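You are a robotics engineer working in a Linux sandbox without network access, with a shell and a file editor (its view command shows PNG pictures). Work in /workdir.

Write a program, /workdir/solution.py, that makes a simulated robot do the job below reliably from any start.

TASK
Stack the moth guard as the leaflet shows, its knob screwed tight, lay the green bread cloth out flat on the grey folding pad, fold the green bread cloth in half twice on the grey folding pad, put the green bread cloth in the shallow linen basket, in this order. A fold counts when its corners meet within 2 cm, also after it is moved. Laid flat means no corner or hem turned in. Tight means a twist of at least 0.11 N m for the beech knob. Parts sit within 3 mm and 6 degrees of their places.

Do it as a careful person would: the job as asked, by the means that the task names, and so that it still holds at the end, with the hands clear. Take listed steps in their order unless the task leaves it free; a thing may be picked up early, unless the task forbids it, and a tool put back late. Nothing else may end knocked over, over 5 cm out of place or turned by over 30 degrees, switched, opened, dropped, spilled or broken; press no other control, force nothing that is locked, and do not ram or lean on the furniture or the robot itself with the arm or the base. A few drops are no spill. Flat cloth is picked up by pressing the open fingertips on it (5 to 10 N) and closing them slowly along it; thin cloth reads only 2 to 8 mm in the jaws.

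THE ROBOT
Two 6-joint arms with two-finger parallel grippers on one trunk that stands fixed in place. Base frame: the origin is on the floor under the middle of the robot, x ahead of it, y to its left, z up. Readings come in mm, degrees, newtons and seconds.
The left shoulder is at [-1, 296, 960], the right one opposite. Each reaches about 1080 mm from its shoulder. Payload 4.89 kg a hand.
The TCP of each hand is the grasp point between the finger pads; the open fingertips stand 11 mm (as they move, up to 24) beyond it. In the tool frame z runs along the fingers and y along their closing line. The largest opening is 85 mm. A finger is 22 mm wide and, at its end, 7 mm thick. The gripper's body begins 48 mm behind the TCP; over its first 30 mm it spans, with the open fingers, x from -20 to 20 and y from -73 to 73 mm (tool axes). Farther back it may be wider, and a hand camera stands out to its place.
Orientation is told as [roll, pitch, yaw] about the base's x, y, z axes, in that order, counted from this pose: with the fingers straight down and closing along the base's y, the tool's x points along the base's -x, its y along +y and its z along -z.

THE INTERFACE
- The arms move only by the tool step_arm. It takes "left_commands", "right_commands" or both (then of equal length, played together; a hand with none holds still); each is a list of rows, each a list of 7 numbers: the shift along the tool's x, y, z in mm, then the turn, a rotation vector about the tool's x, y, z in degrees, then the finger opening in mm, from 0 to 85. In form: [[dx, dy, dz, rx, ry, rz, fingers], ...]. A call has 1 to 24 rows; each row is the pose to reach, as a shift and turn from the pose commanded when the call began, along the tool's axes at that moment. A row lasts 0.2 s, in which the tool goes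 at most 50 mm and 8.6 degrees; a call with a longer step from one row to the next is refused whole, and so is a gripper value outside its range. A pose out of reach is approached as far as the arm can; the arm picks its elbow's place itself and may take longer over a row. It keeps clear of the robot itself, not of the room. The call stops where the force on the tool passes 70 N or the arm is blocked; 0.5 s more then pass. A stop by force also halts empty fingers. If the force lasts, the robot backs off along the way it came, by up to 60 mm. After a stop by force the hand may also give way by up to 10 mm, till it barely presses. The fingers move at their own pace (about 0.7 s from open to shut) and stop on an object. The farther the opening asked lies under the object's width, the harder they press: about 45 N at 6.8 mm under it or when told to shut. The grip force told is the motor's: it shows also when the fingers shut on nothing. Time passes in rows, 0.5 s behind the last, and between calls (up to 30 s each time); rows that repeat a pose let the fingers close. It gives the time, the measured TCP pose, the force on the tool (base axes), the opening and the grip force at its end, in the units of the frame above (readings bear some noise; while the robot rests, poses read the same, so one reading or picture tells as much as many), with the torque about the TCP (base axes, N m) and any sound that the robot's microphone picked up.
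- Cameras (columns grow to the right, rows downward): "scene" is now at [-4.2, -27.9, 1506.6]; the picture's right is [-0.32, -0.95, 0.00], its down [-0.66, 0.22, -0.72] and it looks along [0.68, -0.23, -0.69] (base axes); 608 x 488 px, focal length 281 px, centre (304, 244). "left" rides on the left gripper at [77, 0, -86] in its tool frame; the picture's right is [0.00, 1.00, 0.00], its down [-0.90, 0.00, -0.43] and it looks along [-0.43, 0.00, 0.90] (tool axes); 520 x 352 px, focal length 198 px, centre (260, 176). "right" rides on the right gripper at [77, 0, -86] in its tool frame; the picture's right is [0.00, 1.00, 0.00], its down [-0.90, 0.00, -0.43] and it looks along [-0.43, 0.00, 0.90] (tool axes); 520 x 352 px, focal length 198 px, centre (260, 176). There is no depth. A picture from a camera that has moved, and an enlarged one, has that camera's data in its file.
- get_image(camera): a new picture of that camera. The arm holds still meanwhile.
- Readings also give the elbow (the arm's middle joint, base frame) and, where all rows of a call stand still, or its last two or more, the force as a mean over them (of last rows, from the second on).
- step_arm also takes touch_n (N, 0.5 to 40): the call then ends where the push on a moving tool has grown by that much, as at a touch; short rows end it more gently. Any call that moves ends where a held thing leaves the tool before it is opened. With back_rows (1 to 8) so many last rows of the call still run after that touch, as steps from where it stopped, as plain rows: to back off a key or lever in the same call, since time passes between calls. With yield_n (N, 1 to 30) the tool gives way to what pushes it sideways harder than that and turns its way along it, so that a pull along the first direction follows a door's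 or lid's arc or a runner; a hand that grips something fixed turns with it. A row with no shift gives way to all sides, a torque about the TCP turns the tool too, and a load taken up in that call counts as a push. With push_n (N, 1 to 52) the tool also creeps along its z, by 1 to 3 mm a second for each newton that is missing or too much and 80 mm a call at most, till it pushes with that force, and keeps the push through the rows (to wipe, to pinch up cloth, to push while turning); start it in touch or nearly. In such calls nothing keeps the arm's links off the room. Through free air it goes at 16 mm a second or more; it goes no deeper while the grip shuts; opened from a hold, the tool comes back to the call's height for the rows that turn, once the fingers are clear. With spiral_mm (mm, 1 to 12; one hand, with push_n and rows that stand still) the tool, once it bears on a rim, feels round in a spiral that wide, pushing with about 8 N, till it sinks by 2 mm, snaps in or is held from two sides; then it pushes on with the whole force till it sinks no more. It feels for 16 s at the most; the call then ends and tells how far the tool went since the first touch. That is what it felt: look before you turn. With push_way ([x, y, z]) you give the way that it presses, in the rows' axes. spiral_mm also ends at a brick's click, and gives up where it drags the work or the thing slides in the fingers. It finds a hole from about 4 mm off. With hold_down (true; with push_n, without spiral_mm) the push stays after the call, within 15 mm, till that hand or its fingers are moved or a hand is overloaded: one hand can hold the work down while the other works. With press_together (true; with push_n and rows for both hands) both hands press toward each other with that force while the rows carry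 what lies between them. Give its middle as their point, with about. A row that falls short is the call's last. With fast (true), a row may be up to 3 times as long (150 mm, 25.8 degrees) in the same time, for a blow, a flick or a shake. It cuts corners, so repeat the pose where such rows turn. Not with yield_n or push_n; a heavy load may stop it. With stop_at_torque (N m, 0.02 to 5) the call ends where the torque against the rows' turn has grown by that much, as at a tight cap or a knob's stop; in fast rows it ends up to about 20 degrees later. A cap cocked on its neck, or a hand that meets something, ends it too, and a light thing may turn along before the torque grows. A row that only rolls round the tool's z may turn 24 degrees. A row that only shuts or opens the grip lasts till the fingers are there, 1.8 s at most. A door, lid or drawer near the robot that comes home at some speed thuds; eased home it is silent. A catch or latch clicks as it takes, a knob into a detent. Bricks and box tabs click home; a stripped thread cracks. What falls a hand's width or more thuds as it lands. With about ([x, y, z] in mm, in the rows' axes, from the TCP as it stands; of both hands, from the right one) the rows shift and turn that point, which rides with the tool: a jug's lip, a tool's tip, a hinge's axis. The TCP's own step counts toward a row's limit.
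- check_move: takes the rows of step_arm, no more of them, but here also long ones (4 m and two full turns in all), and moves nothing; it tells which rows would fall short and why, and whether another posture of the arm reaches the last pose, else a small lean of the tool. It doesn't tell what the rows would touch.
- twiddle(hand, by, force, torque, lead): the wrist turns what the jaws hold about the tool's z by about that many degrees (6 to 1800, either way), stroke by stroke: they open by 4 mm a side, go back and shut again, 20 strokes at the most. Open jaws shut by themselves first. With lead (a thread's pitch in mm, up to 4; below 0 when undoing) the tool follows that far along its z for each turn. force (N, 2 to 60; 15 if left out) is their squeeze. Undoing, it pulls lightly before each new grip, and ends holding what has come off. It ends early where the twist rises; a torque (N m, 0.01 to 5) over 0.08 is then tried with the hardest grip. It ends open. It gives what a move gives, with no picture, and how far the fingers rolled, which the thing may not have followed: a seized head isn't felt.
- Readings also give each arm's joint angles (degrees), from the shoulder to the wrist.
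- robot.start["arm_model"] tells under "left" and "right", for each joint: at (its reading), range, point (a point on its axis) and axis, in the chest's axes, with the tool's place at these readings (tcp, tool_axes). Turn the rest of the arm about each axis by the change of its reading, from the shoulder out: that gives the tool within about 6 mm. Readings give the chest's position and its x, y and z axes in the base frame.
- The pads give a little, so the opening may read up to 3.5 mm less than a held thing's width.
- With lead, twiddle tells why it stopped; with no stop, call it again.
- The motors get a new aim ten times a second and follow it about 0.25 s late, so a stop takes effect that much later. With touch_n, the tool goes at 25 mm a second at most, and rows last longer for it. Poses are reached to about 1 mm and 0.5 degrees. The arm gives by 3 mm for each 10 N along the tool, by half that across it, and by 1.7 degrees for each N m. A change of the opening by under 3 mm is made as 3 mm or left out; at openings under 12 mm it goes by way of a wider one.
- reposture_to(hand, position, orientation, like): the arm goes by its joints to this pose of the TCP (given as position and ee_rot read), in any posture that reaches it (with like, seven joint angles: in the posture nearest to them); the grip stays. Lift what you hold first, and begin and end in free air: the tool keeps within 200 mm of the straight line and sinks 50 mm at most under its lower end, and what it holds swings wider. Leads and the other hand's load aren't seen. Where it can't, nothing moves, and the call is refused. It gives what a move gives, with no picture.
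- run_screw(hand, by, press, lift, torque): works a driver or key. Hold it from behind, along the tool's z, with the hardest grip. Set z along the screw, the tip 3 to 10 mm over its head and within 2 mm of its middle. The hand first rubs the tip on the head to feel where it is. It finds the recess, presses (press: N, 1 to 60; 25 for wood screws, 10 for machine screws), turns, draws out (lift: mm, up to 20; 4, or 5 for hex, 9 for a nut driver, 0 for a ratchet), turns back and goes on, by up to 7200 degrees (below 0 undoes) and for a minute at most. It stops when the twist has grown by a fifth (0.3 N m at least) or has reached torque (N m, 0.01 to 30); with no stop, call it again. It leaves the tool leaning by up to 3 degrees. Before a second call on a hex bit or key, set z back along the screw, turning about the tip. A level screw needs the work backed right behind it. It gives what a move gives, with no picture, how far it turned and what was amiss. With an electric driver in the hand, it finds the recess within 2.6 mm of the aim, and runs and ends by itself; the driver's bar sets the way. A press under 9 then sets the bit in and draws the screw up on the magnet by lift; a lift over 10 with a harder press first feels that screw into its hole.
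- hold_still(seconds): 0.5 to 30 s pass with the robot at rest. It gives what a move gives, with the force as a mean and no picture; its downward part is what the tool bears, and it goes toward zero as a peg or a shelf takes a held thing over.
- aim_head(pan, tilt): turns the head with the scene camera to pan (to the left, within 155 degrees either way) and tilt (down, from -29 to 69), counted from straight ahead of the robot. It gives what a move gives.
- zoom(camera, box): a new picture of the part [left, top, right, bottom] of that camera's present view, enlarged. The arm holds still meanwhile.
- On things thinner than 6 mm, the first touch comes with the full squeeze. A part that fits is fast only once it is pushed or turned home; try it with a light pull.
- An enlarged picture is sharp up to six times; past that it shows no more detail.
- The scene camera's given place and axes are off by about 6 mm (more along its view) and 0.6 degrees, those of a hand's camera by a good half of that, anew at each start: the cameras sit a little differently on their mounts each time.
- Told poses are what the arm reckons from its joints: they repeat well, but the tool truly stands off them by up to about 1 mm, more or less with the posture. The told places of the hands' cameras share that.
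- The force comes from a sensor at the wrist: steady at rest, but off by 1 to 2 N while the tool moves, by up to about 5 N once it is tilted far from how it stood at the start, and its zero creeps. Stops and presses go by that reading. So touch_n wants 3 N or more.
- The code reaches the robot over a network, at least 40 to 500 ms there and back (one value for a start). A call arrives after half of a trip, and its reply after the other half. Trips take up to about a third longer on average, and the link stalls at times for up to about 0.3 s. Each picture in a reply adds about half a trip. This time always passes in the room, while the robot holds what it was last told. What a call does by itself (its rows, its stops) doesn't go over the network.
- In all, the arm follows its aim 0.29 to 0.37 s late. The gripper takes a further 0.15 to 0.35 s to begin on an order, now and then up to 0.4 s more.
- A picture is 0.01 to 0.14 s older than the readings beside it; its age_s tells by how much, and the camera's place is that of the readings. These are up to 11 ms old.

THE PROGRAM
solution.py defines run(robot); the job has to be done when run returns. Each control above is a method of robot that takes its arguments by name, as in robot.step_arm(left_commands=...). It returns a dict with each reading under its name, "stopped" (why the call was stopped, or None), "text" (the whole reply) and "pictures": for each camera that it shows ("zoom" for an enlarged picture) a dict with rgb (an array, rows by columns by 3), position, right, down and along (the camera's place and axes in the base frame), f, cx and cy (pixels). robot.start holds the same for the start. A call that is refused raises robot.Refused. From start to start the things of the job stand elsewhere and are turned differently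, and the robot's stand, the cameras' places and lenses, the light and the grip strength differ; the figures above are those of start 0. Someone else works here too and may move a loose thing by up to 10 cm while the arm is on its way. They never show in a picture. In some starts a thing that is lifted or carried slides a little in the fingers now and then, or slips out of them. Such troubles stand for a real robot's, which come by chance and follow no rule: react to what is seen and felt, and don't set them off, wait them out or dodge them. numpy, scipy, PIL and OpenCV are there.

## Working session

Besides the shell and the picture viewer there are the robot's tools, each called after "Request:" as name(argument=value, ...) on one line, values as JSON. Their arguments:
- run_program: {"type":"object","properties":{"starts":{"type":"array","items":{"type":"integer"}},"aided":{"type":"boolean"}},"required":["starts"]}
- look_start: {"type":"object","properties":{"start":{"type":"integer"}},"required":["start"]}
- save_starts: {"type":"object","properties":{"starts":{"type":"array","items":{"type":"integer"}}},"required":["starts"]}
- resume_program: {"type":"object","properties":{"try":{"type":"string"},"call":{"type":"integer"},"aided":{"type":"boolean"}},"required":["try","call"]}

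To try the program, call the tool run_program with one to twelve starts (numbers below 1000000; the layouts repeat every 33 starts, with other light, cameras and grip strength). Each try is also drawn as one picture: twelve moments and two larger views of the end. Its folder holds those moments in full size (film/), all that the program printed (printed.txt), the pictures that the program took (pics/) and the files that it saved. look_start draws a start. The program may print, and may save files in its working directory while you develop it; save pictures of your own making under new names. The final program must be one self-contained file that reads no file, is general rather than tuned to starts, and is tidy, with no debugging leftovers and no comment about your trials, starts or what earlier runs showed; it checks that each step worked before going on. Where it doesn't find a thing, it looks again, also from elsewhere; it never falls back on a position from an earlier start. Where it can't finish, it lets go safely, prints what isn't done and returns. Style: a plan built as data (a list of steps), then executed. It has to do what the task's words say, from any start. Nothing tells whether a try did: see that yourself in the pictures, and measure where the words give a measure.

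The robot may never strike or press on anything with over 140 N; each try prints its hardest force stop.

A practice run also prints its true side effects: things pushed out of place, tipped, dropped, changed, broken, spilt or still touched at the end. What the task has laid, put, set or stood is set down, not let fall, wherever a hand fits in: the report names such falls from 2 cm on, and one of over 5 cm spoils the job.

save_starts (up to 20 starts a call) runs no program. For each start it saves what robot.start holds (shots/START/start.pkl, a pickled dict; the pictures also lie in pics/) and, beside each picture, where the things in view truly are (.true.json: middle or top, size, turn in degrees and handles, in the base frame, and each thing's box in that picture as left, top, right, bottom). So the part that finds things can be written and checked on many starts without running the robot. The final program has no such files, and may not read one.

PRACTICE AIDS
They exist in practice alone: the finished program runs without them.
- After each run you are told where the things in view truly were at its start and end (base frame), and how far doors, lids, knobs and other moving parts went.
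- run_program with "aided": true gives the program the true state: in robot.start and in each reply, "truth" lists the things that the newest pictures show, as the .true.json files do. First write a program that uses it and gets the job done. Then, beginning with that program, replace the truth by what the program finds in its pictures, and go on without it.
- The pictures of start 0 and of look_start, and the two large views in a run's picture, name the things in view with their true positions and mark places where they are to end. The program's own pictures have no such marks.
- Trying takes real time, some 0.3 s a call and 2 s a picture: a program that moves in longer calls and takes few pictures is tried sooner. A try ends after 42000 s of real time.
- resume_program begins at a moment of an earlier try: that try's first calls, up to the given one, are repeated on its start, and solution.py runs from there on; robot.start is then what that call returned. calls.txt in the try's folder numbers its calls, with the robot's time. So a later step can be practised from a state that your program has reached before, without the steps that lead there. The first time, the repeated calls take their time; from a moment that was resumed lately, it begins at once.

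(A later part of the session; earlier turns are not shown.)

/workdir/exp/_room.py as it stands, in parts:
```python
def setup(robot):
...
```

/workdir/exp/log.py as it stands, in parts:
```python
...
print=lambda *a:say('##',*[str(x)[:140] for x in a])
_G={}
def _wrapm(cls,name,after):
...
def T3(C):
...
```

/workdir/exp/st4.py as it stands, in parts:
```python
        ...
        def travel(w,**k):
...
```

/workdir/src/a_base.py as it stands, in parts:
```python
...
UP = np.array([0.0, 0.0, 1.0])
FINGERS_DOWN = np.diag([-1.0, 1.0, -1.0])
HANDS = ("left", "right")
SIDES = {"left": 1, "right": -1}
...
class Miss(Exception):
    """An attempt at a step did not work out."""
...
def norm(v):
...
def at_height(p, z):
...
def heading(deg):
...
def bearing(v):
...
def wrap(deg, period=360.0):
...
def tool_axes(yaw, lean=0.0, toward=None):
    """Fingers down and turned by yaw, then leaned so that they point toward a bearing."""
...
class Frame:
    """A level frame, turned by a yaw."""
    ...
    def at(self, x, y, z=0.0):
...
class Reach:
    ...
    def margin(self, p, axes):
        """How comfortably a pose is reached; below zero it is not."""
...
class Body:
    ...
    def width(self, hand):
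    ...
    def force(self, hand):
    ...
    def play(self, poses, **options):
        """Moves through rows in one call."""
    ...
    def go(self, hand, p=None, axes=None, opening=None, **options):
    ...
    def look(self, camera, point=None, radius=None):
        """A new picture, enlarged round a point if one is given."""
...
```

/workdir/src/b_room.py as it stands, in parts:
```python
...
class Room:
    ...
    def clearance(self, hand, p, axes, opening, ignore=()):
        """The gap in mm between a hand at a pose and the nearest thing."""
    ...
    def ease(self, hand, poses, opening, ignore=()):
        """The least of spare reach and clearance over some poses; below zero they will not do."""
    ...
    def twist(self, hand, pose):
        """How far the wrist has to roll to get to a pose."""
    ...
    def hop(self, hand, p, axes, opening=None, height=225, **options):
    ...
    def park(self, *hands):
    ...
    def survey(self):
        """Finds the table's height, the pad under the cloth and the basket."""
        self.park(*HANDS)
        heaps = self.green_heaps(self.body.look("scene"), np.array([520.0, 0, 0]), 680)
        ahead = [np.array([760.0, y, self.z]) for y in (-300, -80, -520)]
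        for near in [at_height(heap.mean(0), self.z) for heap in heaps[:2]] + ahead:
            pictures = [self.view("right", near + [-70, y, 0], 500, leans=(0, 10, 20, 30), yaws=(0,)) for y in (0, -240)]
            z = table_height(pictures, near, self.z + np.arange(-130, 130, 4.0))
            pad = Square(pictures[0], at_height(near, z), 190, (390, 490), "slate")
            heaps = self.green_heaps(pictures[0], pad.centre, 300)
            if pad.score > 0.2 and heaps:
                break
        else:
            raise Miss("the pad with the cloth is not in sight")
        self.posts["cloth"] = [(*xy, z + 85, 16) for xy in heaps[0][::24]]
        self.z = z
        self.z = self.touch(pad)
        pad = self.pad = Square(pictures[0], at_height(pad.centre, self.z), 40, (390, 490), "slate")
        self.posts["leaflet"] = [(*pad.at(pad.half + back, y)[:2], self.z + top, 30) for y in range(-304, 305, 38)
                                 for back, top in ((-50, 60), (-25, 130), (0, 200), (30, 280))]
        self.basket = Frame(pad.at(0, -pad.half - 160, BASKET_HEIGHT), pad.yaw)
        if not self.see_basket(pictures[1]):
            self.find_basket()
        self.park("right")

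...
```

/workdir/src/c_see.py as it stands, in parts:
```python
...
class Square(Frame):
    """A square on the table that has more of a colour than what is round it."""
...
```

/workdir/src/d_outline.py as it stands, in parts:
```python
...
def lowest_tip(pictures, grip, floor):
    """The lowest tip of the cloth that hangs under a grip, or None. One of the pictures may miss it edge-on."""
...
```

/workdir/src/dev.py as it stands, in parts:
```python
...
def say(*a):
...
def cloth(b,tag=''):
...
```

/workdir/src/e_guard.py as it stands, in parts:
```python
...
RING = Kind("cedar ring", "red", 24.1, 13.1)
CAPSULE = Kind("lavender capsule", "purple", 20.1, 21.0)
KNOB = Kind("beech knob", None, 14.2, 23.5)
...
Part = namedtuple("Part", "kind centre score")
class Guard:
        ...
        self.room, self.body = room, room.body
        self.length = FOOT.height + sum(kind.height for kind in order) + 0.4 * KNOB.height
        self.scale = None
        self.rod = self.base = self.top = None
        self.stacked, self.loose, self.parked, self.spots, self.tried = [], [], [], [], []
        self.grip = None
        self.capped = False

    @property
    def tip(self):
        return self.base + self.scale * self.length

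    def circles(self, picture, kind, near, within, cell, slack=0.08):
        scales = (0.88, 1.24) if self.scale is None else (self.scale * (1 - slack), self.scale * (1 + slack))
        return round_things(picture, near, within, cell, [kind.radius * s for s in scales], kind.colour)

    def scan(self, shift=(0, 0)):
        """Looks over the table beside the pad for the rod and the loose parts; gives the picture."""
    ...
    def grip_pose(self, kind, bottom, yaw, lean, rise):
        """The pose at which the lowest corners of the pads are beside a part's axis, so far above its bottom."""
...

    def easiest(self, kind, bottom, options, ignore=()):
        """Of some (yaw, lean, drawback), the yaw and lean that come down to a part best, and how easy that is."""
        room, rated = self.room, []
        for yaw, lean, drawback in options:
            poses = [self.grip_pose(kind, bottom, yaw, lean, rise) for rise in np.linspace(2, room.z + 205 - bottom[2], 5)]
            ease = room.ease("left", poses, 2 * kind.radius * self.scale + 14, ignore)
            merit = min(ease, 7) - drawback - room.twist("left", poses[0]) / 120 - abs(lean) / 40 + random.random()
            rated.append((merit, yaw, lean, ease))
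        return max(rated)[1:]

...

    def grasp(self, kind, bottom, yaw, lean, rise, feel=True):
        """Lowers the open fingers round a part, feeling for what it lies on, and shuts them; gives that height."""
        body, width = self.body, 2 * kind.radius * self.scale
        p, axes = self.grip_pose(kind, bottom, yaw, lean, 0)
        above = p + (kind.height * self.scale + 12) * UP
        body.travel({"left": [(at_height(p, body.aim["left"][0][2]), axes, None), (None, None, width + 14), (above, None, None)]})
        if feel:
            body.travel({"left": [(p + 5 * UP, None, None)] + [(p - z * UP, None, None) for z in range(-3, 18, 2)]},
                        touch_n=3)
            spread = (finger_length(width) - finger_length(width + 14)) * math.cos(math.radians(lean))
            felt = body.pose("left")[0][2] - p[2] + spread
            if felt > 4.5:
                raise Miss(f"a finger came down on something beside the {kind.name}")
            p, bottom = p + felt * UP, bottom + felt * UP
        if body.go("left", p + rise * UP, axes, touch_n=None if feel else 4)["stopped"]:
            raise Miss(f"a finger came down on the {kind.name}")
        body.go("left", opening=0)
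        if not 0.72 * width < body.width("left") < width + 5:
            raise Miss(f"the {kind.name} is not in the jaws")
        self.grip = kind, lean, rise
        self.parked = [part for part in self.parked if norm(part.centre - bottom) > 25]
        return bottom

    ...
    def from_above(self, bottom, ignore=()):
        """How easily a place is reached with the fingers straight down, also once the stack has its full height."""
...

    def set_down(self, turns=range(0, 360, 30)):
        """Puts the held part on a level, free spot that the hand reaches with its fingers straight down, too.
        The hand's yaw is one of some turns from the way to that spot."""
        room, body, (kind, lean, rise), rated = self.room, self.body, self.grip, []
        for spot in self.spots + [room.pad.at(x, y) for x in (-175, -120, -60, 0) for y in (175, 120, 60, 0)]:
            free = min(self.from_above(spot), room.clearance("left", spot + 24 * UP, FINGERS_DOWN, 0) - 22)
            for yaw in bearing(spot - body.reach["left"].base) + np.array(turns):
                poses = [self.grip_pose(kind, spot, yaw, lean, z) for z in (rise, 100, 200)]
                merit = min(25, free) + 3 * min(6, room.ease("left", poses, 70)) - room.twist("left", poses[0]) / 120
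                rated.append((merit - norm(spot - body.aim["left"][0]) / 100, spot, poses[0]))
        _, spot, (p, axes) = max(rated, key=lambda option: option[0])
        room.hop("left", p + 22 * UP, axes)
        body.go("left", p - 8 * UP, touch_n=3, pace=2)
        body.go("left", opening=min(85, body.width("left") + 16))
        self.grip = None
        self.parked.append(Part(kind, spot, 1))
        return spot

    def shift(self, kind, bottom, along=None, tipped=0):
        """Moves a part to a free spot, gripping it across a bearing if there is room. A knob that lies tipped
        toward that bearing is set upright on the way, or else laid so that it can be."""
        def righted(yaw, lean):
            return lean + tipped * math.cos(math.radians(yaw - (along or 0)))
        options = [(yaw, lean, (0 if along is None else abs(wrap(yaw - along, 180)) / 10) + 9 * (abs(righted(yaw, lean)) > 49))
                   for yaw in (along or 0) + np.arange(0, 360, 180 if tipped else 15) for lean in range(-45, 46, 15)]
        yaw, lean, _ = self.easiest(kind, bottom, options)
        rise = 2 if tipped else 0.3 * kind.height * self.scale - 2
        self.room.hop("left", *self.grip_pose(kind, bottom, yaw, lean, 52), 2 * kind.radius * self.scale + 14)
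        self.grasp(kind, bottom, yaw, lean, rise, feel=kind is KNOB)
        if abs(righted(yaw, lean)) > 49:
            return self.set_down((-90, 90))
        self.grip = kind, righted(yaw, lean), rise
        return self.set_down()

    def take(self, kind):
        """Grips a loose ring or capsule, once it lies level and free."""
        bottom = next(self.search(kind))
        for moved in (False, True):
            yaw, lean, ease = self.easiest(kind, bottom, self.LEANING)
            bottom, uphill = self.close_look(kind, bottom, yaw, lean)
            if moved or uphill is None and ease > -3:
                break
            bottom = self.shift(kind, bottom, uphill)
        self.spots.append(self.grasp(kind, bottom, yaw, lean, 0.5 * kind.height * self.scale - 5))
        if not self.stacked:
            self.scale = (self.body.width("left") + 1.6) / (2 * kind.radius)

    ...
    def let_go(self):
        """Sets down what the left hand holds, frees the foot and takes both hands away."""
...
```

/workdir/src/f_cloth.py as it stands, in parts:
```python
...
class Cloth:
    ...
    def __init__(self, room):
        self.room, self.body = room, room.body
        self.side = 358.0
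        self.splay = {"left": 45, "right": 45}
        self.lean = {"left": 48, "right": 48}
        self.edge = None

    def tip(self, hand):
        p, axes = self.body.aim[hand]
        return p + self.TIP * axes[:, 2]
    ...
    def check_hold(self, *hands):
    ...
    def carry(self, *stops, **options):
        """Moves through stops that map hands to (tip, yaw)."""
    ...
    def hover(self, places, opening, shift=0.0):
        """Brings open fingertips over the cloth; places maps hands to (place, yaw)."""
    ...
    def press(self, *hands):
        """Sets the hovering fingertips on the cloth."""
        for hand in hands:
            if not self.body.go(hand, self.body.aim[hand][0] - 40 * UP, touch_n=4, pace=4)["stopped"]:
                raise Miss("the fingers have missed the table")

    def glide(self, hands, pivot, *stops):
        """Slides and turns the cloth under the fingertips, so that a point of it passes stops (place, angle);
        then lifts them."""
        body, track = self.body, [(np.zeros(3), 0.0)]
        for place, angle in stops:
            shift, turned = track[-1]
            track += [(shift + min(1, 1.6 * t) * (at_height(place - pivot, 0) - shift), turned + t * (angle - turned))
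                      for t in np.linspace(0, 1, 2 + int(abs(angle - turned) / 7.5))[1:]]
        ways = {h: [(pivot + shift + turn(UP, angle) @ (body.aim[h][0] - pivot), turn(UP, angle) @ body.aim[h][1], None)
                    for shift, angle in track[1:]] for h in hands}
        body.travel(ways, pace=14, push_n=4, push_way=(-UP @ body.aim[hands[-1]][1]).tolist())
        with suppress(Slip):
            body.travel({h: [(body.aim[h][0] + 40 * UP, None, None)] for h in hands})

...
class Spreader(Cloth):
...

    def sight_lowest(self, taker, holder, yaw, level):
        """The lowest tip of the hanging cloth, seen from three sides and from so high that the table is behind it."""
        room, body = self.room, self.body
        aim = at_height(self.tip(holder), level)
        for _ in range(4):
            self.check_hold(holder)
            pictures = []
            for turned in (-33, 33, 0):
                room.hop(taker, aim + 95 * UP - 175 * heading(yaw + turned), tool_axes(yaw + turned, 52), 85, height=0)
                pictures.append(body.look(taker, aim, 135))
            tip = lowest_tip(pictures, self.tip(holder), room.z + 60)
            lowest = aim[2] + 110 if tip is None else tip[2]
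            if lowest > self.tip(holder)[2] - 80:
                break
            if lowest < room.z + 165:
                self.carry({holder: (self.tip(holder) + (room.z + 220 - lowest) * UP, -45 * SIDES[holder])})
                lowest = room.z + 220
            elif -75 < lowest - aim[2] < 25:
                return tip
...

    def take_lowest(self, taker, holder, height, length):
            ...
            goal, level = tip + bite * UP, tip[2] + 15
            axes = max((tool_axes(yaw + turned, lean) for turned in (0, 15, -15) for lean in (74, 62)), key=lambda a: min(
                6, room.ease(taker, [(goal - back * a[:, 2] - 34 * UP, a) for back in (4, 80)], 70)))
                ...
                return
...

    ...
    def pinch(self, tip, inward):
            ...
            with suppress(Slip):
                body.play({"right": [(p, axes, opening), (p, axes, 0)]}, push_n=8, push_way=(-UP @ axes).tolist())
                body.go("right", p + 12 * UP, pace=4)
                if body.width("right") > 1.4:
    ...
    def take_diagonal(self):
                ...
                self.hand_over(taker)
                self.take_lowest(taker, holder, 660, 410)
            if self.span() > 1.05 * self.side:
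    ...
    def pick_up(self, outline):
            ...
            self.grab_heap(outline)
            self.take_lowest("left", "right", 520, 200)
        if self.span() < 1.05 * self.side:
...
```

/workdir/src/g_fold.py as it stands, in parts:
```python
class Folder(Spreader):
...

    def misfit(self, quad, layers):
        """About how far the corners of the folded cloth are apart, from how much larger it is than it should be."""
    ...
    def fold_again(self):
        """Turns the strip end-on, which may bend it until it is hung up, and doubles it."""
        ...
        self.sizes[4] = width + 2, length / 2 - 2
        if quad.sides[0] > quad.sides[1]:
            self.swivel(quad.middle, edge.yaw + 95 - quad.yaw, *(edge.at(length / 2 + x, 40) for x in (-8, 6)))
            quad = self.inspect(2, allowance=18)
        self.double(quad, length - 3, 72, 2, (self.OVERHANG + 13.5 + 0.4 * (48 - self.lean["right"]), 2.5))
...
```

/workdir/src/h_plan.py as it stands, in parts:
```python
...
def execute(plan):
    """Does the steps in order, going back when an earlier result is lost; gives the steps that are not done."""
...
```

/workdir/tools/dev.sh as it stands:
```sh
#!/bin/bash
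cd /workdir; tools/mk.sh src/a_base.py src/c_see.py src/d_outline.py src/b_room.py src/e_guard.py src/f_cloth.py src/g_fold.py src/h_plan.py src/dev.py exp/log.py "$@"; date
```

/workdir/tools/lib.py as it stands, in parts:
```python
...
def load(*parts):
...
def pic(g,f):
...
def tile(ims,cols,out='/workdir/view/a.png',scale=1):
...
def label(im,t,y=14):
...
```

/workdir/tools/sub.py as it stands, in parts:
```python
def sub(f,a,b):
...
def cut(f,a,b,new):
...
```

View /workdir/view/a.png

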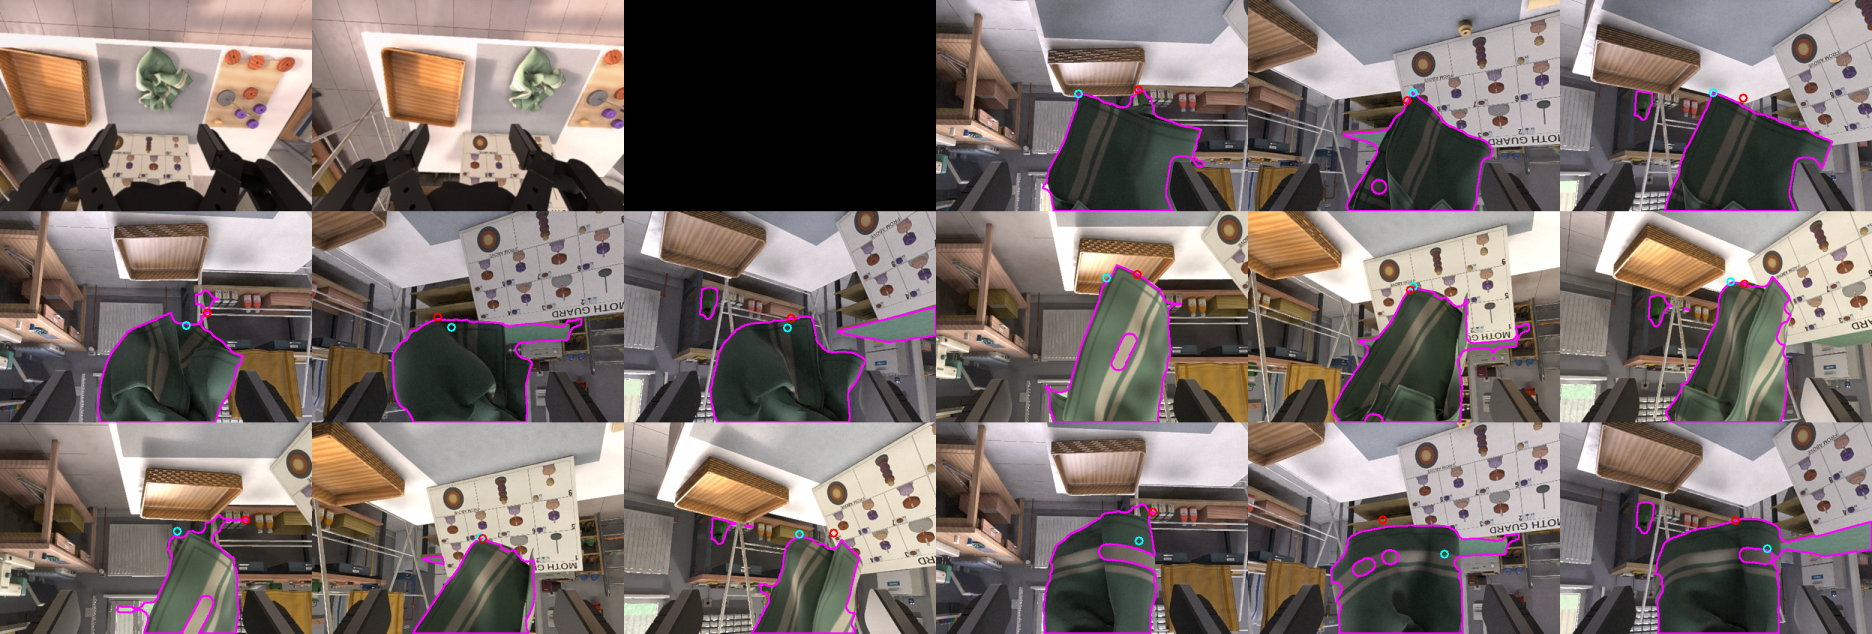

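```bash
cd /workdir && cat tools/sub.py tools/res.sh exp/st4.py; grep -c "left the tool" runs/048_*/log.txt | tr '\n' ' '; cat > /tmp/t.py <<'E'
import sys; sys.path.insert(0,'tools')
from lib import *
g=load('a_base.py','c_see.py','d_outline.py'); globals().update(g)
p=pic(g,'runs/048_start785/p016_r.png'); print([t for t in p.meta['truth'] if 'pad' in t['name']])
for s in ((390,490),(415,470)):
    q=Square(p,np.array([758,-365,748.5]),190,s,'slate'); print(q.centre,q.half,q.yaw,q.score)
E
python3 /tmp/t.py
```

```text
def sub(f,a,b):
    f='/workdir/'+f; s=open(f).read(); assert s.count(a)==1,(f,a,s.count(a)); open(f,'w').write(s.replace(a,b))
def cut(f,a,b,new):
    f='/workdir/'+f; s=open(f).read(); i=s.index(a); j=s.index(b,i+1) if b else len(s); open(f,'w').write(s[:i]+new+s[j:])
#!/bin/bash
# res.sh exp/X.py rundir:call ... : dev build with the states of earlier tries; setup(robot) gives room, plan
cd /workdir; python3 - "${@:2}" <<'P' > exp/_room.py
import sys
print('def setup(robot):\n    b=Body(robot); room=Room(b); plan=make_plan(room)')
for a in sys.argv[1:]:
    d,n=a.split(':'); s=[l.split(' ',1)[1] for l in open(f'runs/{d}/state.txt') if int(l.split(' ',1)[0])<=int(n)][-1]
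    print(f"    if _START=={d.split('start')[1]}: _N[0]={n}; S={s.strip()}")
print("    for o,d in zip((room,_G['G'],_G['C'],b),S): vars(o).update(d)\n    return room,plan")
P
tools/dev.sh exp/_room.py $1
def _run(robot):
    room,plan=setup(robot); C=_G['C']; body=room.body; edge=C.edge
    for d in (150,135,125,115,105,95):
        r=body.call('check_move',**body.commands({h:[C.lip(h,edge.at(-4,72+s*d/2,z),70) for z in (200,-30)] for h,s in SIDES.items()}))
        say(d,[str(v)[:100] for k,v in r.items() if 'short' in k])
    tr=body.travel; lay=C.lay_in
    def lay_in(L):
        F=Frame(room.basket.centre,room.basket.yaw-45)
        def travel(w,**k):
            for x in w['right'] if w['right'][0][2]==0 else [None]:
                r=tr({'right':[x]} if x else w,**k); c=np.array(truth(body,'green bread cloth')[0]['corners']); p,ax=body.aim['right']; p=p+24*ax[:,2]
                say(round(F.local(p)[0]),round(p[2]-room.z),round(math.degrees(math.acos(-ax[2,2]))),np.c_[F.local(c),c[:,2]-room.z].round(),body.force('right'))
            return r
        body.travel=travel; lay(L); body.travel=tr
    C.lay_in=lay_in
    C.stow()
    for a in (0,180):
        F=Frame(at_height(room.basket.centre,room.z+10),room.basket.yaw+45+a)
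    body.look('scene',F.centre,170)
runs/048_start760/log.txt:0 runs/048_start761/log.txt:0 runs/048_start768/log.txt:0 runs/048_start769/log.txt:0 runs/048_start774/log.txt:2 runs/048_start781/log.txt:0 runs/048_start782/log.txt:2 runs/048_start785/log.txt:0 runs/048_start786/log.txt:6 runs/048_start787/log.txt:0 runs/048_start788/log.txt:0 runs/048_start791/log.txt:0 []
[ 761.19817248 -364.90469849  748.5       ] 195.0 -2.0 0.3533649146556854
[ 734.88895412 -340.17682822  748.5       ] 219.0 -3.0 0.340332955121994
```

```bash
cd /workdir && cat > /tmp/e.py <<'E'
import sys; sys.path.insert(0,'tools')
from sub import *
f='src/b_room.py'
s=open(f).read().replace('(390, 490)','(415, 475)'); open(f,'w').write(s)
f='src/f_cloth.py'
sub(f,'''        self.edge = None

''','''        self.edge = None
        self.idle = 0.0

''')
sub(f,'''        """Sets the hovering fingertips on the cloth."""
''','''        """Sets the hovering fingertips on the cloth, noting first what the force sensors read in free air."""
        self.idle = max(-3.0, *(self.body.force(hand)[2] for hand in hands))
''')
sub(f,'pace=14, push_n=4,','pace=14, push_n=4 + self.idle,')
sub(f,'''                body.play({"right": [(p, axes, opening), (p, axes, 0)]}, push_n=8, push_way=(-UP @ axes).tolist())
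''','''                body.play({"right": [(p, axes, opening), (p, axes, 0)]}, push_n=8 + self.idle, push_way=(-UP @ axes).tolist())
''')
cut(f,'    def sight_lowest','            axes = max((tool_axes(yaw + turned','''    def sight_lowest(self, taker, holder, yaw):
        """The lowest tip of the hanging cloth, seen from three sides once it is so low that the table is behind it."""
        room, body = self.room, self.body
        aim = at_height(self.tip(holder), room.z + 240)
        for _ in range(4):
            self.check_hold(holder)
            pictures = []
            for turned in (-33, 33, 0):
                room.hop(taker, aim + 95 * UP - 175 * heading(yaw + turned), tool_axes(yaw + turned, 52), 85, height=0)
                pictures.append(body.look(taker, aim, 135))
            tip = lowest_tip(pictures, self.tip(holder), room.z + 60)
            above = 90 if tip is None else tip[2] - aim[2]
            if -75 < above < 15:
                return tip
            place = self.tip(holder) - (above + 35) * UP
            if place[2] < room.z + 300:
                break
            self.carry({holder: (place, -45 * SIDES[holder])})
        raise Miss("the cloth does not hang from the hand")

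    def take_lowest(self, taker, holder, height=640):
        """One hand lifts the cloth and the other takes its lowest point; where that eludes it, it aims nearer the middle."""
        room, body = self.room, self.body
        place = room.pad.at(-110, 40, height)
        yaw = bearing(place - body.reach[taker].base) - 8 * SIDES[taker]
        self.carry({holder: (place, -45 * SIDES[holder])})
        for bite, depth, inward in ((14, 9, 0), (24, 4, 0.4), (36, 0, 0.8)):
            tip = self.sight_lowest(taker, holder, yaw)
            goal = tip + bite * UP + inward * at_height(place - tip, 0)
''')
s=open(f).read().replace(', 660, 410)',')').replace('520, 200)','450)'); open(f,'w').write(s)
f='src/g_fold.py'
sub(f,'''    def misfit(''','''    def crease(self, right, left):
        """Presses the fold between two corners at a row of spots, so that it does not roll when the cloth is hung up."""
        fold = Frame((left + right) / 2, bearing(left - right) - 90)
        spots = [fold.at(-13, y) for y in (-122, -91, -60, 60, 91, 122)]
        self.hover({"right": (spots[0], fold.yaw)}, 85, spots[-1] - spots[0])
        self.press("right")
        offset = self.body.aim["right"][0] - spots[0]
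        self.body.travel({"right": [(spot + offset + z * UP, None, None) for spot in spots for z in (24, 6, -1, -1, 24)][4:]})

    def misfit(''')
sub(f,'''        if quad.sides[0] > quad.sides[1]:
            self.swivel''','''        if quad.sides[0] > quad.sides[1]:
            self.crease(*quad.corners[2:])
            self.swivel''')
f='src/e_guard.py'
sub(f,'def easiest(self, kind, bottom, options, ignore=()):','def easiest(self, kind, bottom, options, ignore=(), hand="left"):')
sub(f,'''            ease = room.ease("left", poses, 2 * kind.radius * self.scale + 14, ignore)
            merit = min(ease, 7) - drawback - room.twist("left", poses[0])''','''            ease = room.ease(hand, poses, 2 * kind.radius * self.scale + 14, ignore)
            merit = min(ease, 7) - drawback - room.twist(hand, poses[0])''')
s=open(f).read()
i=s.index('    def grasp('); j=s.index('    @property\n    def knob_yaw')
s=s[:i]+s[i:j].replace('"left"','hand').replace('feel=True)','feel=True, hand="left")')+s[j:]
open(f,'w').write(s)
cut(f,'    def set_down','    def take(','''    def set_down(self, hand, turns=range(0, 360, 30)):
        """Puts the held part on a level, free spot that the left hand reaches with its fingers straight down.
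        The hand's yaw is one of some turns from the left arm's way to that spot."""
        room, body, (kind, lean, rise), rated = self.room, self.body, self.grip, []
        for spot in self.spots + [room.pad.at(x, y) for x in (-175, -120, -60, 0) for y in (175, 120, 60, 0)]:
            free = min(self.from_above(spot), room.clearance("left", spot + 24 * UP, FINGERS_DOWN, 0) - 22)
            for yaw in bearing(spot - body.reach["left"].base) + np.array(turns):
                poses = [self.grip_pose(kind, spot, yaw, lean, z) for z in (rise, 100, 200)]
                merit = min(25, free) + 3 * min(6, room.ease(hand, poses, 70)) - room.twist(hand, poses[0]) / 120
                rated.append((merit - norm(spot - body.aim[hand][0]) / 100, spot, poses[0]))
        _, spot, (p, axes) = max(rated, key=lambda option: option[0])
        room.hop(hand, p + 22 * UP, axes)
        body.go(hand, p - 8 * UP, touch_n=3, pace=2)
        body.go(hand, opening=min(85, body.width(hand) + 16))
        self.grip = None
        self.parked.append(Part(kind, spot, 1))
        room.park("right")
        return spot

    def shift(self, kind, bottom, along=None, tipped=0):
        """Moves a part to a free spot, gripping it across a bearing if there is room; the right hand fetches what
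        is too far for the left. A knob that lies tipped toward that bearing is set upright on the way, or else
        laid so that it can be."""
        def righted(yaw, lean):
            return lean + tipped * math.cos(math.radians(yaw - (along or 0)))
        options = [(yaw, lean, (0 if along is None else abs(wrap(yaw - along, 180)) / 10) + 9 * (abs(righted(yaw, lean)) > 49))
                   for yaw in (along or 0) + np.arange(0, 360, 180 if tipped else 15) for lean in range(-45, 46, 15)]
        for hand in HANDS:
            yaw, lean, _ = self.easiest(kind, bottom, options, hand=hand)
            above = self.grip_pose(kind, bottom, yaw, lean, 52)
            if self.body.reach[hand].margin(*above) > -5:
                break
            self.room.park(hand)
        else:
            raise Miss(f"the {kind.name} is out of reach")
        rise = 2 if tipped else 0.3 * kind.height * self.scale - 2
        self.room.hop(hand, *above, 2 * kind.radius * self.scale + 14)
        self.grasp(kind, bottom, yaw, lean, rise, kind is KNOB, hand)
        if abs(righted(yaw, lean)) > 49:
            return self.set_down(hand, (-90, 90))
        self.grip = kind, righted(yaw, lean), rise
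        return self.set_down(hand)

''')
sub(f,'            self.set_down()\n','            self.set_down("left")\n')
E
python3 /tmp/e.py; sed -n '/def take_lowest/,/def hand_over/p' src/f_cloth.py; cat > exp/cr.py <<'E'
def _run(robot):
    room,plan=setup(robot); C=_G['C']; G=_G['G']
    if _START==782:
        G.stacked=[RING,CAPSULE]; G.let_go()
        return say('LEFT',execute([plan[4]._replace(tries=2)]))
    _wrapm(Folder,'crease',lambda s,r,*a:say('creased',T3(s).round(),s.body.force('right')))
    try: C.fold_again()
    except Miss as m: say(m)
E
tools/res.sh exp/cr.py 048_start781:358 048_start788:310 048_start782:68; cat src/dev.py | head -30
```

```text
    def take_lowest(self, taker, holder, height=640):
        """One hand lifts the cloth and the other takes its lowest point; where that eludes it, it aims nearer the middle."""
        room, body = self.room, self.body
        place = room.pad.at(-110, 40, height)
        yaw = bearing(place - body.reach[taker].base) - 8 * SIDES[taker]
        self.carry({holder: (place, -45 * SIDES[holder])})
        for bite, depth, inward in ((14, 9, 0), (24, 4, 0.4), (36, 0, 0.8)):
            tip = self.sight_lowest(taker, holder, yaw)
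            goal = tip + bite * UP + inward * at_height(place - tip, 0)
            axes = max((tool_axes(yaw + turned, lean) for turned in (0, 15, -15) for lean in (74, 62)), key=lambda a: min(
                6, room.ease(taker, [(goal - back * a[:, 2] - 34 * UP, a) for back in (4, 80)], 70)))
            grip = goal - depth * axes[:, 2]
            nearer = body.reach[taker].nearest(grip, axes, 8) - grip
            if norm(nearer) > 1:
                body.go(holder, body.aim[holder][0] + nearer, pace=12)
            below = grip + nearer - 34 * UP
            body.travel({taker: [(below - 70 * axes[:, 2], axes, 70), (below, None, None),
                                 (below + 34 * UP, None, None), (None, None, None), (None, None, 0)]}, pace=30)
            if self.holds(taker):
                self.splay[taker] = 70
                return
            body.travel({taker: [(None, None, 70), (below, None, None), (below - 70 * axes[:, 2], None, None)]})
        raise Miss("the lowest corner of the cloth eludes the jaws")

    def hand_over(self, holder):
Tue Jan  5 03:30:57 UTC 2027

# ---- dev helpers
import time as _time, json as _json
_T0=_time.time()
def _fmt(x):
    if isinstance(x,(np.ndarray,list,tuple)):
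        try: return str(np.round(np.array(x,float),1).tolist()).replace(' ','').replace('.0,',',').replace('.0]',']')
        except Exception: return str(x)
    if isinstance(x,(float,np.floating)): return f"{x:.2f}"
    return str(x)
def say(*a):
    with open('log.txt','a') as f: f.write(f"[{_time.time()-_T0:4.0f}|{_N[0]}|{_N[1]:.0f}s] "+' '.join(_fmt(x) for x in a)+'\n')
_N=[0,0.0]
_call=Body.call
def _logged(self,name,**kw):
    r=_call(self,name,**kw)
    _N[0]+=1; _N[1]=self.state.get('time_s',0)
    rec={'n':_N[0],'name':name,'opt':{k:v for k,v in kw.items() if 'commands' not in k}}
    rec.update({k:v for k,v in r.items() if k not in('pictures','text')})
    with open('calls.jsonl','a') as f: f.write(_json.dumps(rec,default=lambda o:np.asarray(o).tolist())+'\n')
    for t in {t['name'] for t in r.get('truth') or []}: _SEEN[t]=[x for x in r['truth'] if x['name']==t]
    for k,p in r['pictures'].items():
        nm=f"p{_N[0]:03d}_{kw.get('camera',k)[0]}{'z' if k=='zoom' else ''}"
        cv2.imwrite(nm+'.png',np.ascontiguousarray(p['rgb'][...,::-1]))
        meta={a:b for a,b in p.items() if a!='rgb'}; meta['truth']=r.get('truth'); meta['offset']=self.camera_offset.get(kw.get('camera')); meta['hand']=kw.get('camera'); meta['state']={a:b for a,b in self.state.items() if a.startswith(('left_','right_'))}
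        _json.dump(meta,open(nm+'.json','w'),default=lambda o:np.asarray(o).tolist())
    if r['stopped'] and 'asked' not in r['stopped']: say('STOP',name,r['stopped'][:150])
    for k,v in r.items():
        if 'out of reach' in k or 'itself' in k: say('SHORT',k[:30],str(v)[:110])
    return r
```

Request:
resume_program(try="048_start782", call=68, aided=true)

```text
start 782: the program ran to its end; ended at 412 s after 84 calls; force stops 0; side effects: none; picture: runs/049_start782/film.png
truly, at the start (base frame, mm): moth guard foot middle [787.0, -51.0, 835.0], turned -91.0 degrees; cedar ring middle [649.0, 129.0, 764.0], turned -147.0 degrees; lavender capsule middle [833.0, 95.0, 768.0], turned -91.0 degrees; cedar ring middle [669.0, 18.0, 764.0], turned -91.0 degrees; lavender capsule middle [911.0, 93.0, 768.0], turned -91.0 degrees; cedar ring middle [760.0, 26.0, 764.0], turned -107.0 degrees; lavender capsule middle [927.0, 16.0, 768.0], turned -107.0 degrees; cedar ring middle [663.0, -62.0, 764.0], turned 144.0 degrees; beech knob middle [871.0, -74.0, 769.0], turned 7.0 degrees; green bread cloth middle [788.0, -318.0, 772.0], its own corners [[888.0, -304.0, 753.0], [820.0, -395.0, 748.0], [710.0, -376.0, 756.0], [817.0, -232.0, 762.0]], 22% lying open; basket top [746.0, -716.0, 752.0], turned -85.0 degrees; shallow linen basket middle [746.0, -716.0, 769.0], turned -85.0 degrees; moth guard board middle [789.0, 15.0, 752.0], turned -91.0 degrees
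truly, at the end (base frame, mm): moth guard foot middle [788.0, -51.0, 835.0], turned -92.0 degrees; cedar ring middle [649.0, 129.0, 764.0], turned -147.0 degrees; lavender capsule middle [788.0, -51.0, 800.0], turned -107.0 degrees; cedar ring middle [669.0, 18.0, 764.0], turned -91.0 degrees; lavender capsule middle [911.0, 93.0, 768.0], turned -91.0 degrees; cedar ring middle [787.0, -51.0, 781.0], turned -101.0 degrees; lavender capsule middle [927.0, 16.0, 768.0], turned -107.0 degrees; cedar ring middle [663.0, -62.0, 764.0], turned 144.0 degrees; beech knob middle [832.0, 93.0, 769.0], turned -125.0 degrees; green bread cloth middle [788.0, -318.0, 772.0], its own corners [[888.0, -304.0, 753.0], [820.0, -395.0, 748.0], [710.0, -376.0, 756.0], [817.0, -232.0, 762.0]], 22% lying open; grey folding pad top [825.0, -331.0, 747.0], turned -91.0 degrees; basket top [746.0, -716.0, 752.0], turned -85.0 degrees
```

```bash
cd /workdir; cut -c1-150 runs/049_start782/log.txt; python3 tools/gtr.py 049_782 69 160 knob | cut -c1-100
```

```text
[ 197|72|172s] .scan [[0,0]] [787.3,-51.4] r0.70 r0.67 r0.66 s0.80 s0.79 k0.81 k0.59 k0.50 k0.37
[ 204|74|177s] knobfit 0.84 1.00
[ 226|81|203s] .grasp 1.20 54.03
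[ 244|86|221s] shift knob 42.05 90
[ 250|88|227s] knobfit 0.77 1.00
[ 276|93|242s] .grasp 10.91 0.33
[ 291|96|251s] shift knob 42.05 90
[ 296|98|256s] knobfit 0.78 1.00
[ 318|103|269s] .grasp 11.05 0.33
[ 331|106|278s] shift knob 42.05 90
[ 335|108|283s] knobfit 0.77 1.00
[ 360|113|297s] .grasp 10.81 0.33
[ 374|116|307s] shift knob 42.05 90
[ 378|118|311s] knobfit 0.78 1.00
[ 402|123|326s] .grasp 10.81 0.03
[ 416|126|335s] shift knob 42.05 90
[ 420|128|340s] knobfit 0.51 0.31
[ 432|133|358s] ## Could not stand the knob clear of the growing stack: a finger came down on something beside the beech knob.
[ 441|138|371s] .scan [[0,0]] [787.3,-51.4] r0.69 r0.69 r0.66 s0.81 s0.80 k0.60 k0.54 k0.37 k0.37 k0.36
[ 450|141|383s] knobfit 0.53 0.31
[ 461|146|401s] ## Could not stand the knob clear of the growing stack: a finger came down on something beside the beech knob.
[ 467|149|412s] LEFT [Step(goal='stand the knob clear of the growing stack', action=<bound method Guard.stand_knob of <<run_path>.Guard object at 0x7f
69 L 853,-6,972 0,-15,-27 w15.9 F 0,-1,1 | 944,-229,761 t180
82 L 440,480,1077 0,0,0 w85.2 F 0,0,-0 | 833,93,792 t180
83 L 440,480,1077 0,0,0 w85.2 F 0,0,0 | 833,94,769 t180
94 L 833,94,803 0,-0,-113 w31.5 F 0,0,-0 | 833,92,791 t180
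95 L 833,93,782 0,-0,-113 w31.5 F -0,-0,0 | 832,91,769 t180
104 L 832,91,804 0,15,-113 w31.5 F 0,-0,-1 | 832,92,790 t180
105 L 832,91,784 -0,15,-113 w31.5 F 0,-0,0 | 833,92,769 t180
114 L 834,94,803 0,-0,-113 w31.5 F -0,0,0 | 833,92,791 t180
115 L 834,94,782 0,-0,-113 w31.5 F 0,0,1 | 833,92,769 t180
124 L 833,94,803 0,0,-113 w31.2 F -0,0,0 | 832,92,787 t180
125 L 832,94,785 0,0,-113 w31.2 F 0,0,1 | 832,93,769 t180
```

Request:
resume_program(try="048_start788", call=310, aided=true)

```text
start 788: the program ran to its end; ended at 804 s after 44 calls; force stops 0; side effects: none; picture: runs/050_start788/film.png
truly, at the start (base frame, mm): moth guard foot middle [792.0, 44.0, 825.0], turned -84.0 degrees; cedar ring middle [659.0, 182.0, 760.0], turned -84.0 degrees; lavender capsule middle [820.0, 165.0, 764.0], turned 117.0 degrees; cedar ring middle [668.0, 100.0, 760.0], turned -84.0 degrees; lavender capsule middle [894.0, 206.0, 764.0], turned -84.0 degrees; cedar ring middle [740.0, 117.0, 760.0], turned -165.0 degrees; lavender capsule middle [897.0, 152.0, 764.0], turned -175.0 degrees; cedar ring middle [675.0, -11.0, 760.0], turned 148.0 degrees; beech knob middle [884.0, 17.0, 765.0], turned 89.0 degrees; green bread cloth middle [772.0, -219.0, 766.0], its own corners [[886.0, -175.0, 746.0], [828.0, -288.0, 746.0], [671.0, -237.0, 746.0], [761.0, -64.0, 748.0]], 26% lying open; grey folding pad top [865.0, -227.0, 745.0], turned -84.0 degrees; basket top [868.0, -567.0, 750.0], turned -84.0 degrees; moth guard board middle [785.0, 112.0, 749.0], turned -84.0 degrees
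truly, at the end (base frame, mm): moth guard foot middle [792.0, 45.0, 825.0], turned -84.0 degrees; cedar ring middle [792.0, 45.0, 810.0], turned -99.0 degrees; lavender capsule middle [791.0, 45.0, 793.0], turned 103.0 degrees; cedar ring middle [792.0, 46.0, 845.0], turned -91.0 degrees; lavender capsule middle [792.0, 46.0, 828.0], turned -91.0 degrees; cedar ring middle [792.0, 45.0, 776.0], turned -169.0 degrees; lavender capsule middle [792.0, 45.0, 862.0], turned 161.0 degrees; cedar ring middle [793.0, 46.0, 879.0], turned 169.0 degrees; beech knob middle [792.0, 45.0, 898.0], turned 22.0 degrees; green bread cloth middle [760.0, -168.0, 750.0], its own corners [[691.0, -266.0, 748.0], [688.0, -263.0, 750.0], [685.0, -268.0, 746.0], [668.0, -251.0, 746.0]], 27% lying open; grey folding pad top [865.0, -227.0, 745.0], turned -84.0 degrees; basket top [868.0, -567.0, 750.0], turned -84.0 degrees; moth guard leaflet middle [1152.0, -59.0, 877.0], turned -80.0 degrees
```

```bash
cd /workdir; cut -c1-150 runs/050_start788/log.txt
```

```text
[1652|314|718s] .SWEEP
[1653|314|718s] FOLD 2 est 8 [367,182,365,181] sk7 bl4 rg8
[1653|314|718s]    true [2,2] [[55,170],[57,171],[53,-193],[54,-195]]
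[1688|318|731s] creased [[55,169,1],[57,171,2],[53,-193,2],[54,-195,1]] [-1.2,-1.4,1.1]
[1716|322|742s] swivel 96
[1723|326|749s] .SWEEP
[1723|326|749s] FOLD 2 est 5 [181,362,183,363] sk10 bl4 rg5
[1723|326|749s]    true [3,4] [[7,-52],[6,-49],[367,-35],[370,-35]]
[1727|328|753s] .corner 1 [2,5] []
[1727|328|753s] .corner -1 [1,3] [[3,0],[1,4]]
[1770|334|770s] .clamp [2.4,3.2]
[1864|341|785s] .corner 1 [-3,-4] []
[1864|341|785s] .corner -1 [5,-4] [[1,1],[-14,19]]
[1877|344|787s] .corner 1 [1,-0] []
[1877|344|787s] .corner -1 [1,-0] [[0,2],[-15,19]]
[1908|351|804s] .SWEEP
[1909|351|804s] FOLD 4 est 21 [186,191,186,187] sk7 bl15 rg10
[1909|351|804s]    true 28 [[8,-5],[5,-2],[1,-6],[-14,12]]
[1909|351|804s] the corners of the cloth do not meet
```

```bash
cd /workdir && python3 tools/trace.py 050_788:315-318,334-339; python3 tools/calls.py runs/050_start788 315 318 right | cut -c1-100; cat > /tmp/t.py <<'E'
import sys; sys.path.insert(0,'tools')
from lib import *
ims=[]
for f,b in (('048_start788/p314_rz',None),('048_start788/p322_rz',None),('050_start788/p326_rz',None),('048_start788/p305_l',(0,60,400,330)),('048_start788/p324_r',None),('050_start788/p340_l',(80,120,330,290))):
    im=cv2.imread(f'runs/{f}.png')
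    if im is None: print(f); continue
    if b: im=cv2.resize(im[b[1]:b[3],b[0]:b[2]],(520,352),interpolation=cv2.INTER_CUBIC)
    ims.append(label(np.ascontiguousarray(im[...,::-1]),f))
tile(ims,3)
E
rm -f view/a.png; python3 /tmp/t.py
```

```text
050_788:315-318,334-339 {'left':48,'right':48}
315 L -116,746,308 w84.8 R 231,-138,21 w85.2 | 55,170,1 57,171,2 53,-193,2 54,-195,1
316 L -116,746,308 w84.8 R 231,-138,-1 w85.2 | 55,170,1 57,171,2 53,-193,2 54,-195,1
317 L -116,746,308 w84.8 R 232,45,22 w85.2 | 55,170,1 57,171,2 53,-193,2 54,-195,1
318 L -116,746,308 w84.8 R 233,107,22 w85.2 | 55,169,1 57,171,2 53,-193,2 54,-195,1
334 L -1,149,4 w2.4 R -2,-4,3 w3.2 | -14,-18,13 -17,-15,16 341,-27,2 344,-27,1
335 L 10,149,50 w2.4 R 9,-4,49 w2.4 | -3,-17,59 -6,-14,62 341,-27,2 344,-27,1
336 L 10,150,51 w2.4 R 8,-6,48 w2.4 | -4,-19,58 -6,-16,62 341,-27,2 344,-27,1
337 L -38,149,263 w2.4 R -39,-6,264 w2.4 | -51,-20,274 -53,-16,277 -26,-21,-76 -43,-10,-88
338 L 225,149,203 w2.4 R 224,-6,205 w2.4 | 213,-20,215 210,-16,218 53,-22,3 37,-5,3
339 L 109,150,72 w2.4 R 109,-6,73 w2.4 | 97,-20,83 95,-16,86 53,-22,3 37,-5,4
315 step_arm 721.5 {}  
316 step_arm 723.7 {'touch_n': 4}  stopped in row 8 (right hand): the force on the tool changed by a
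317 step_arm 727.3 {}  
318 step_arm 731.0 {}  
048_start788/p305_l[ WARN:0@0.025] global loadsave.cpp:275 findDecoder imread_('runs/048_start788/p305_l.png'): can't open/read file: check file path/integrity
```

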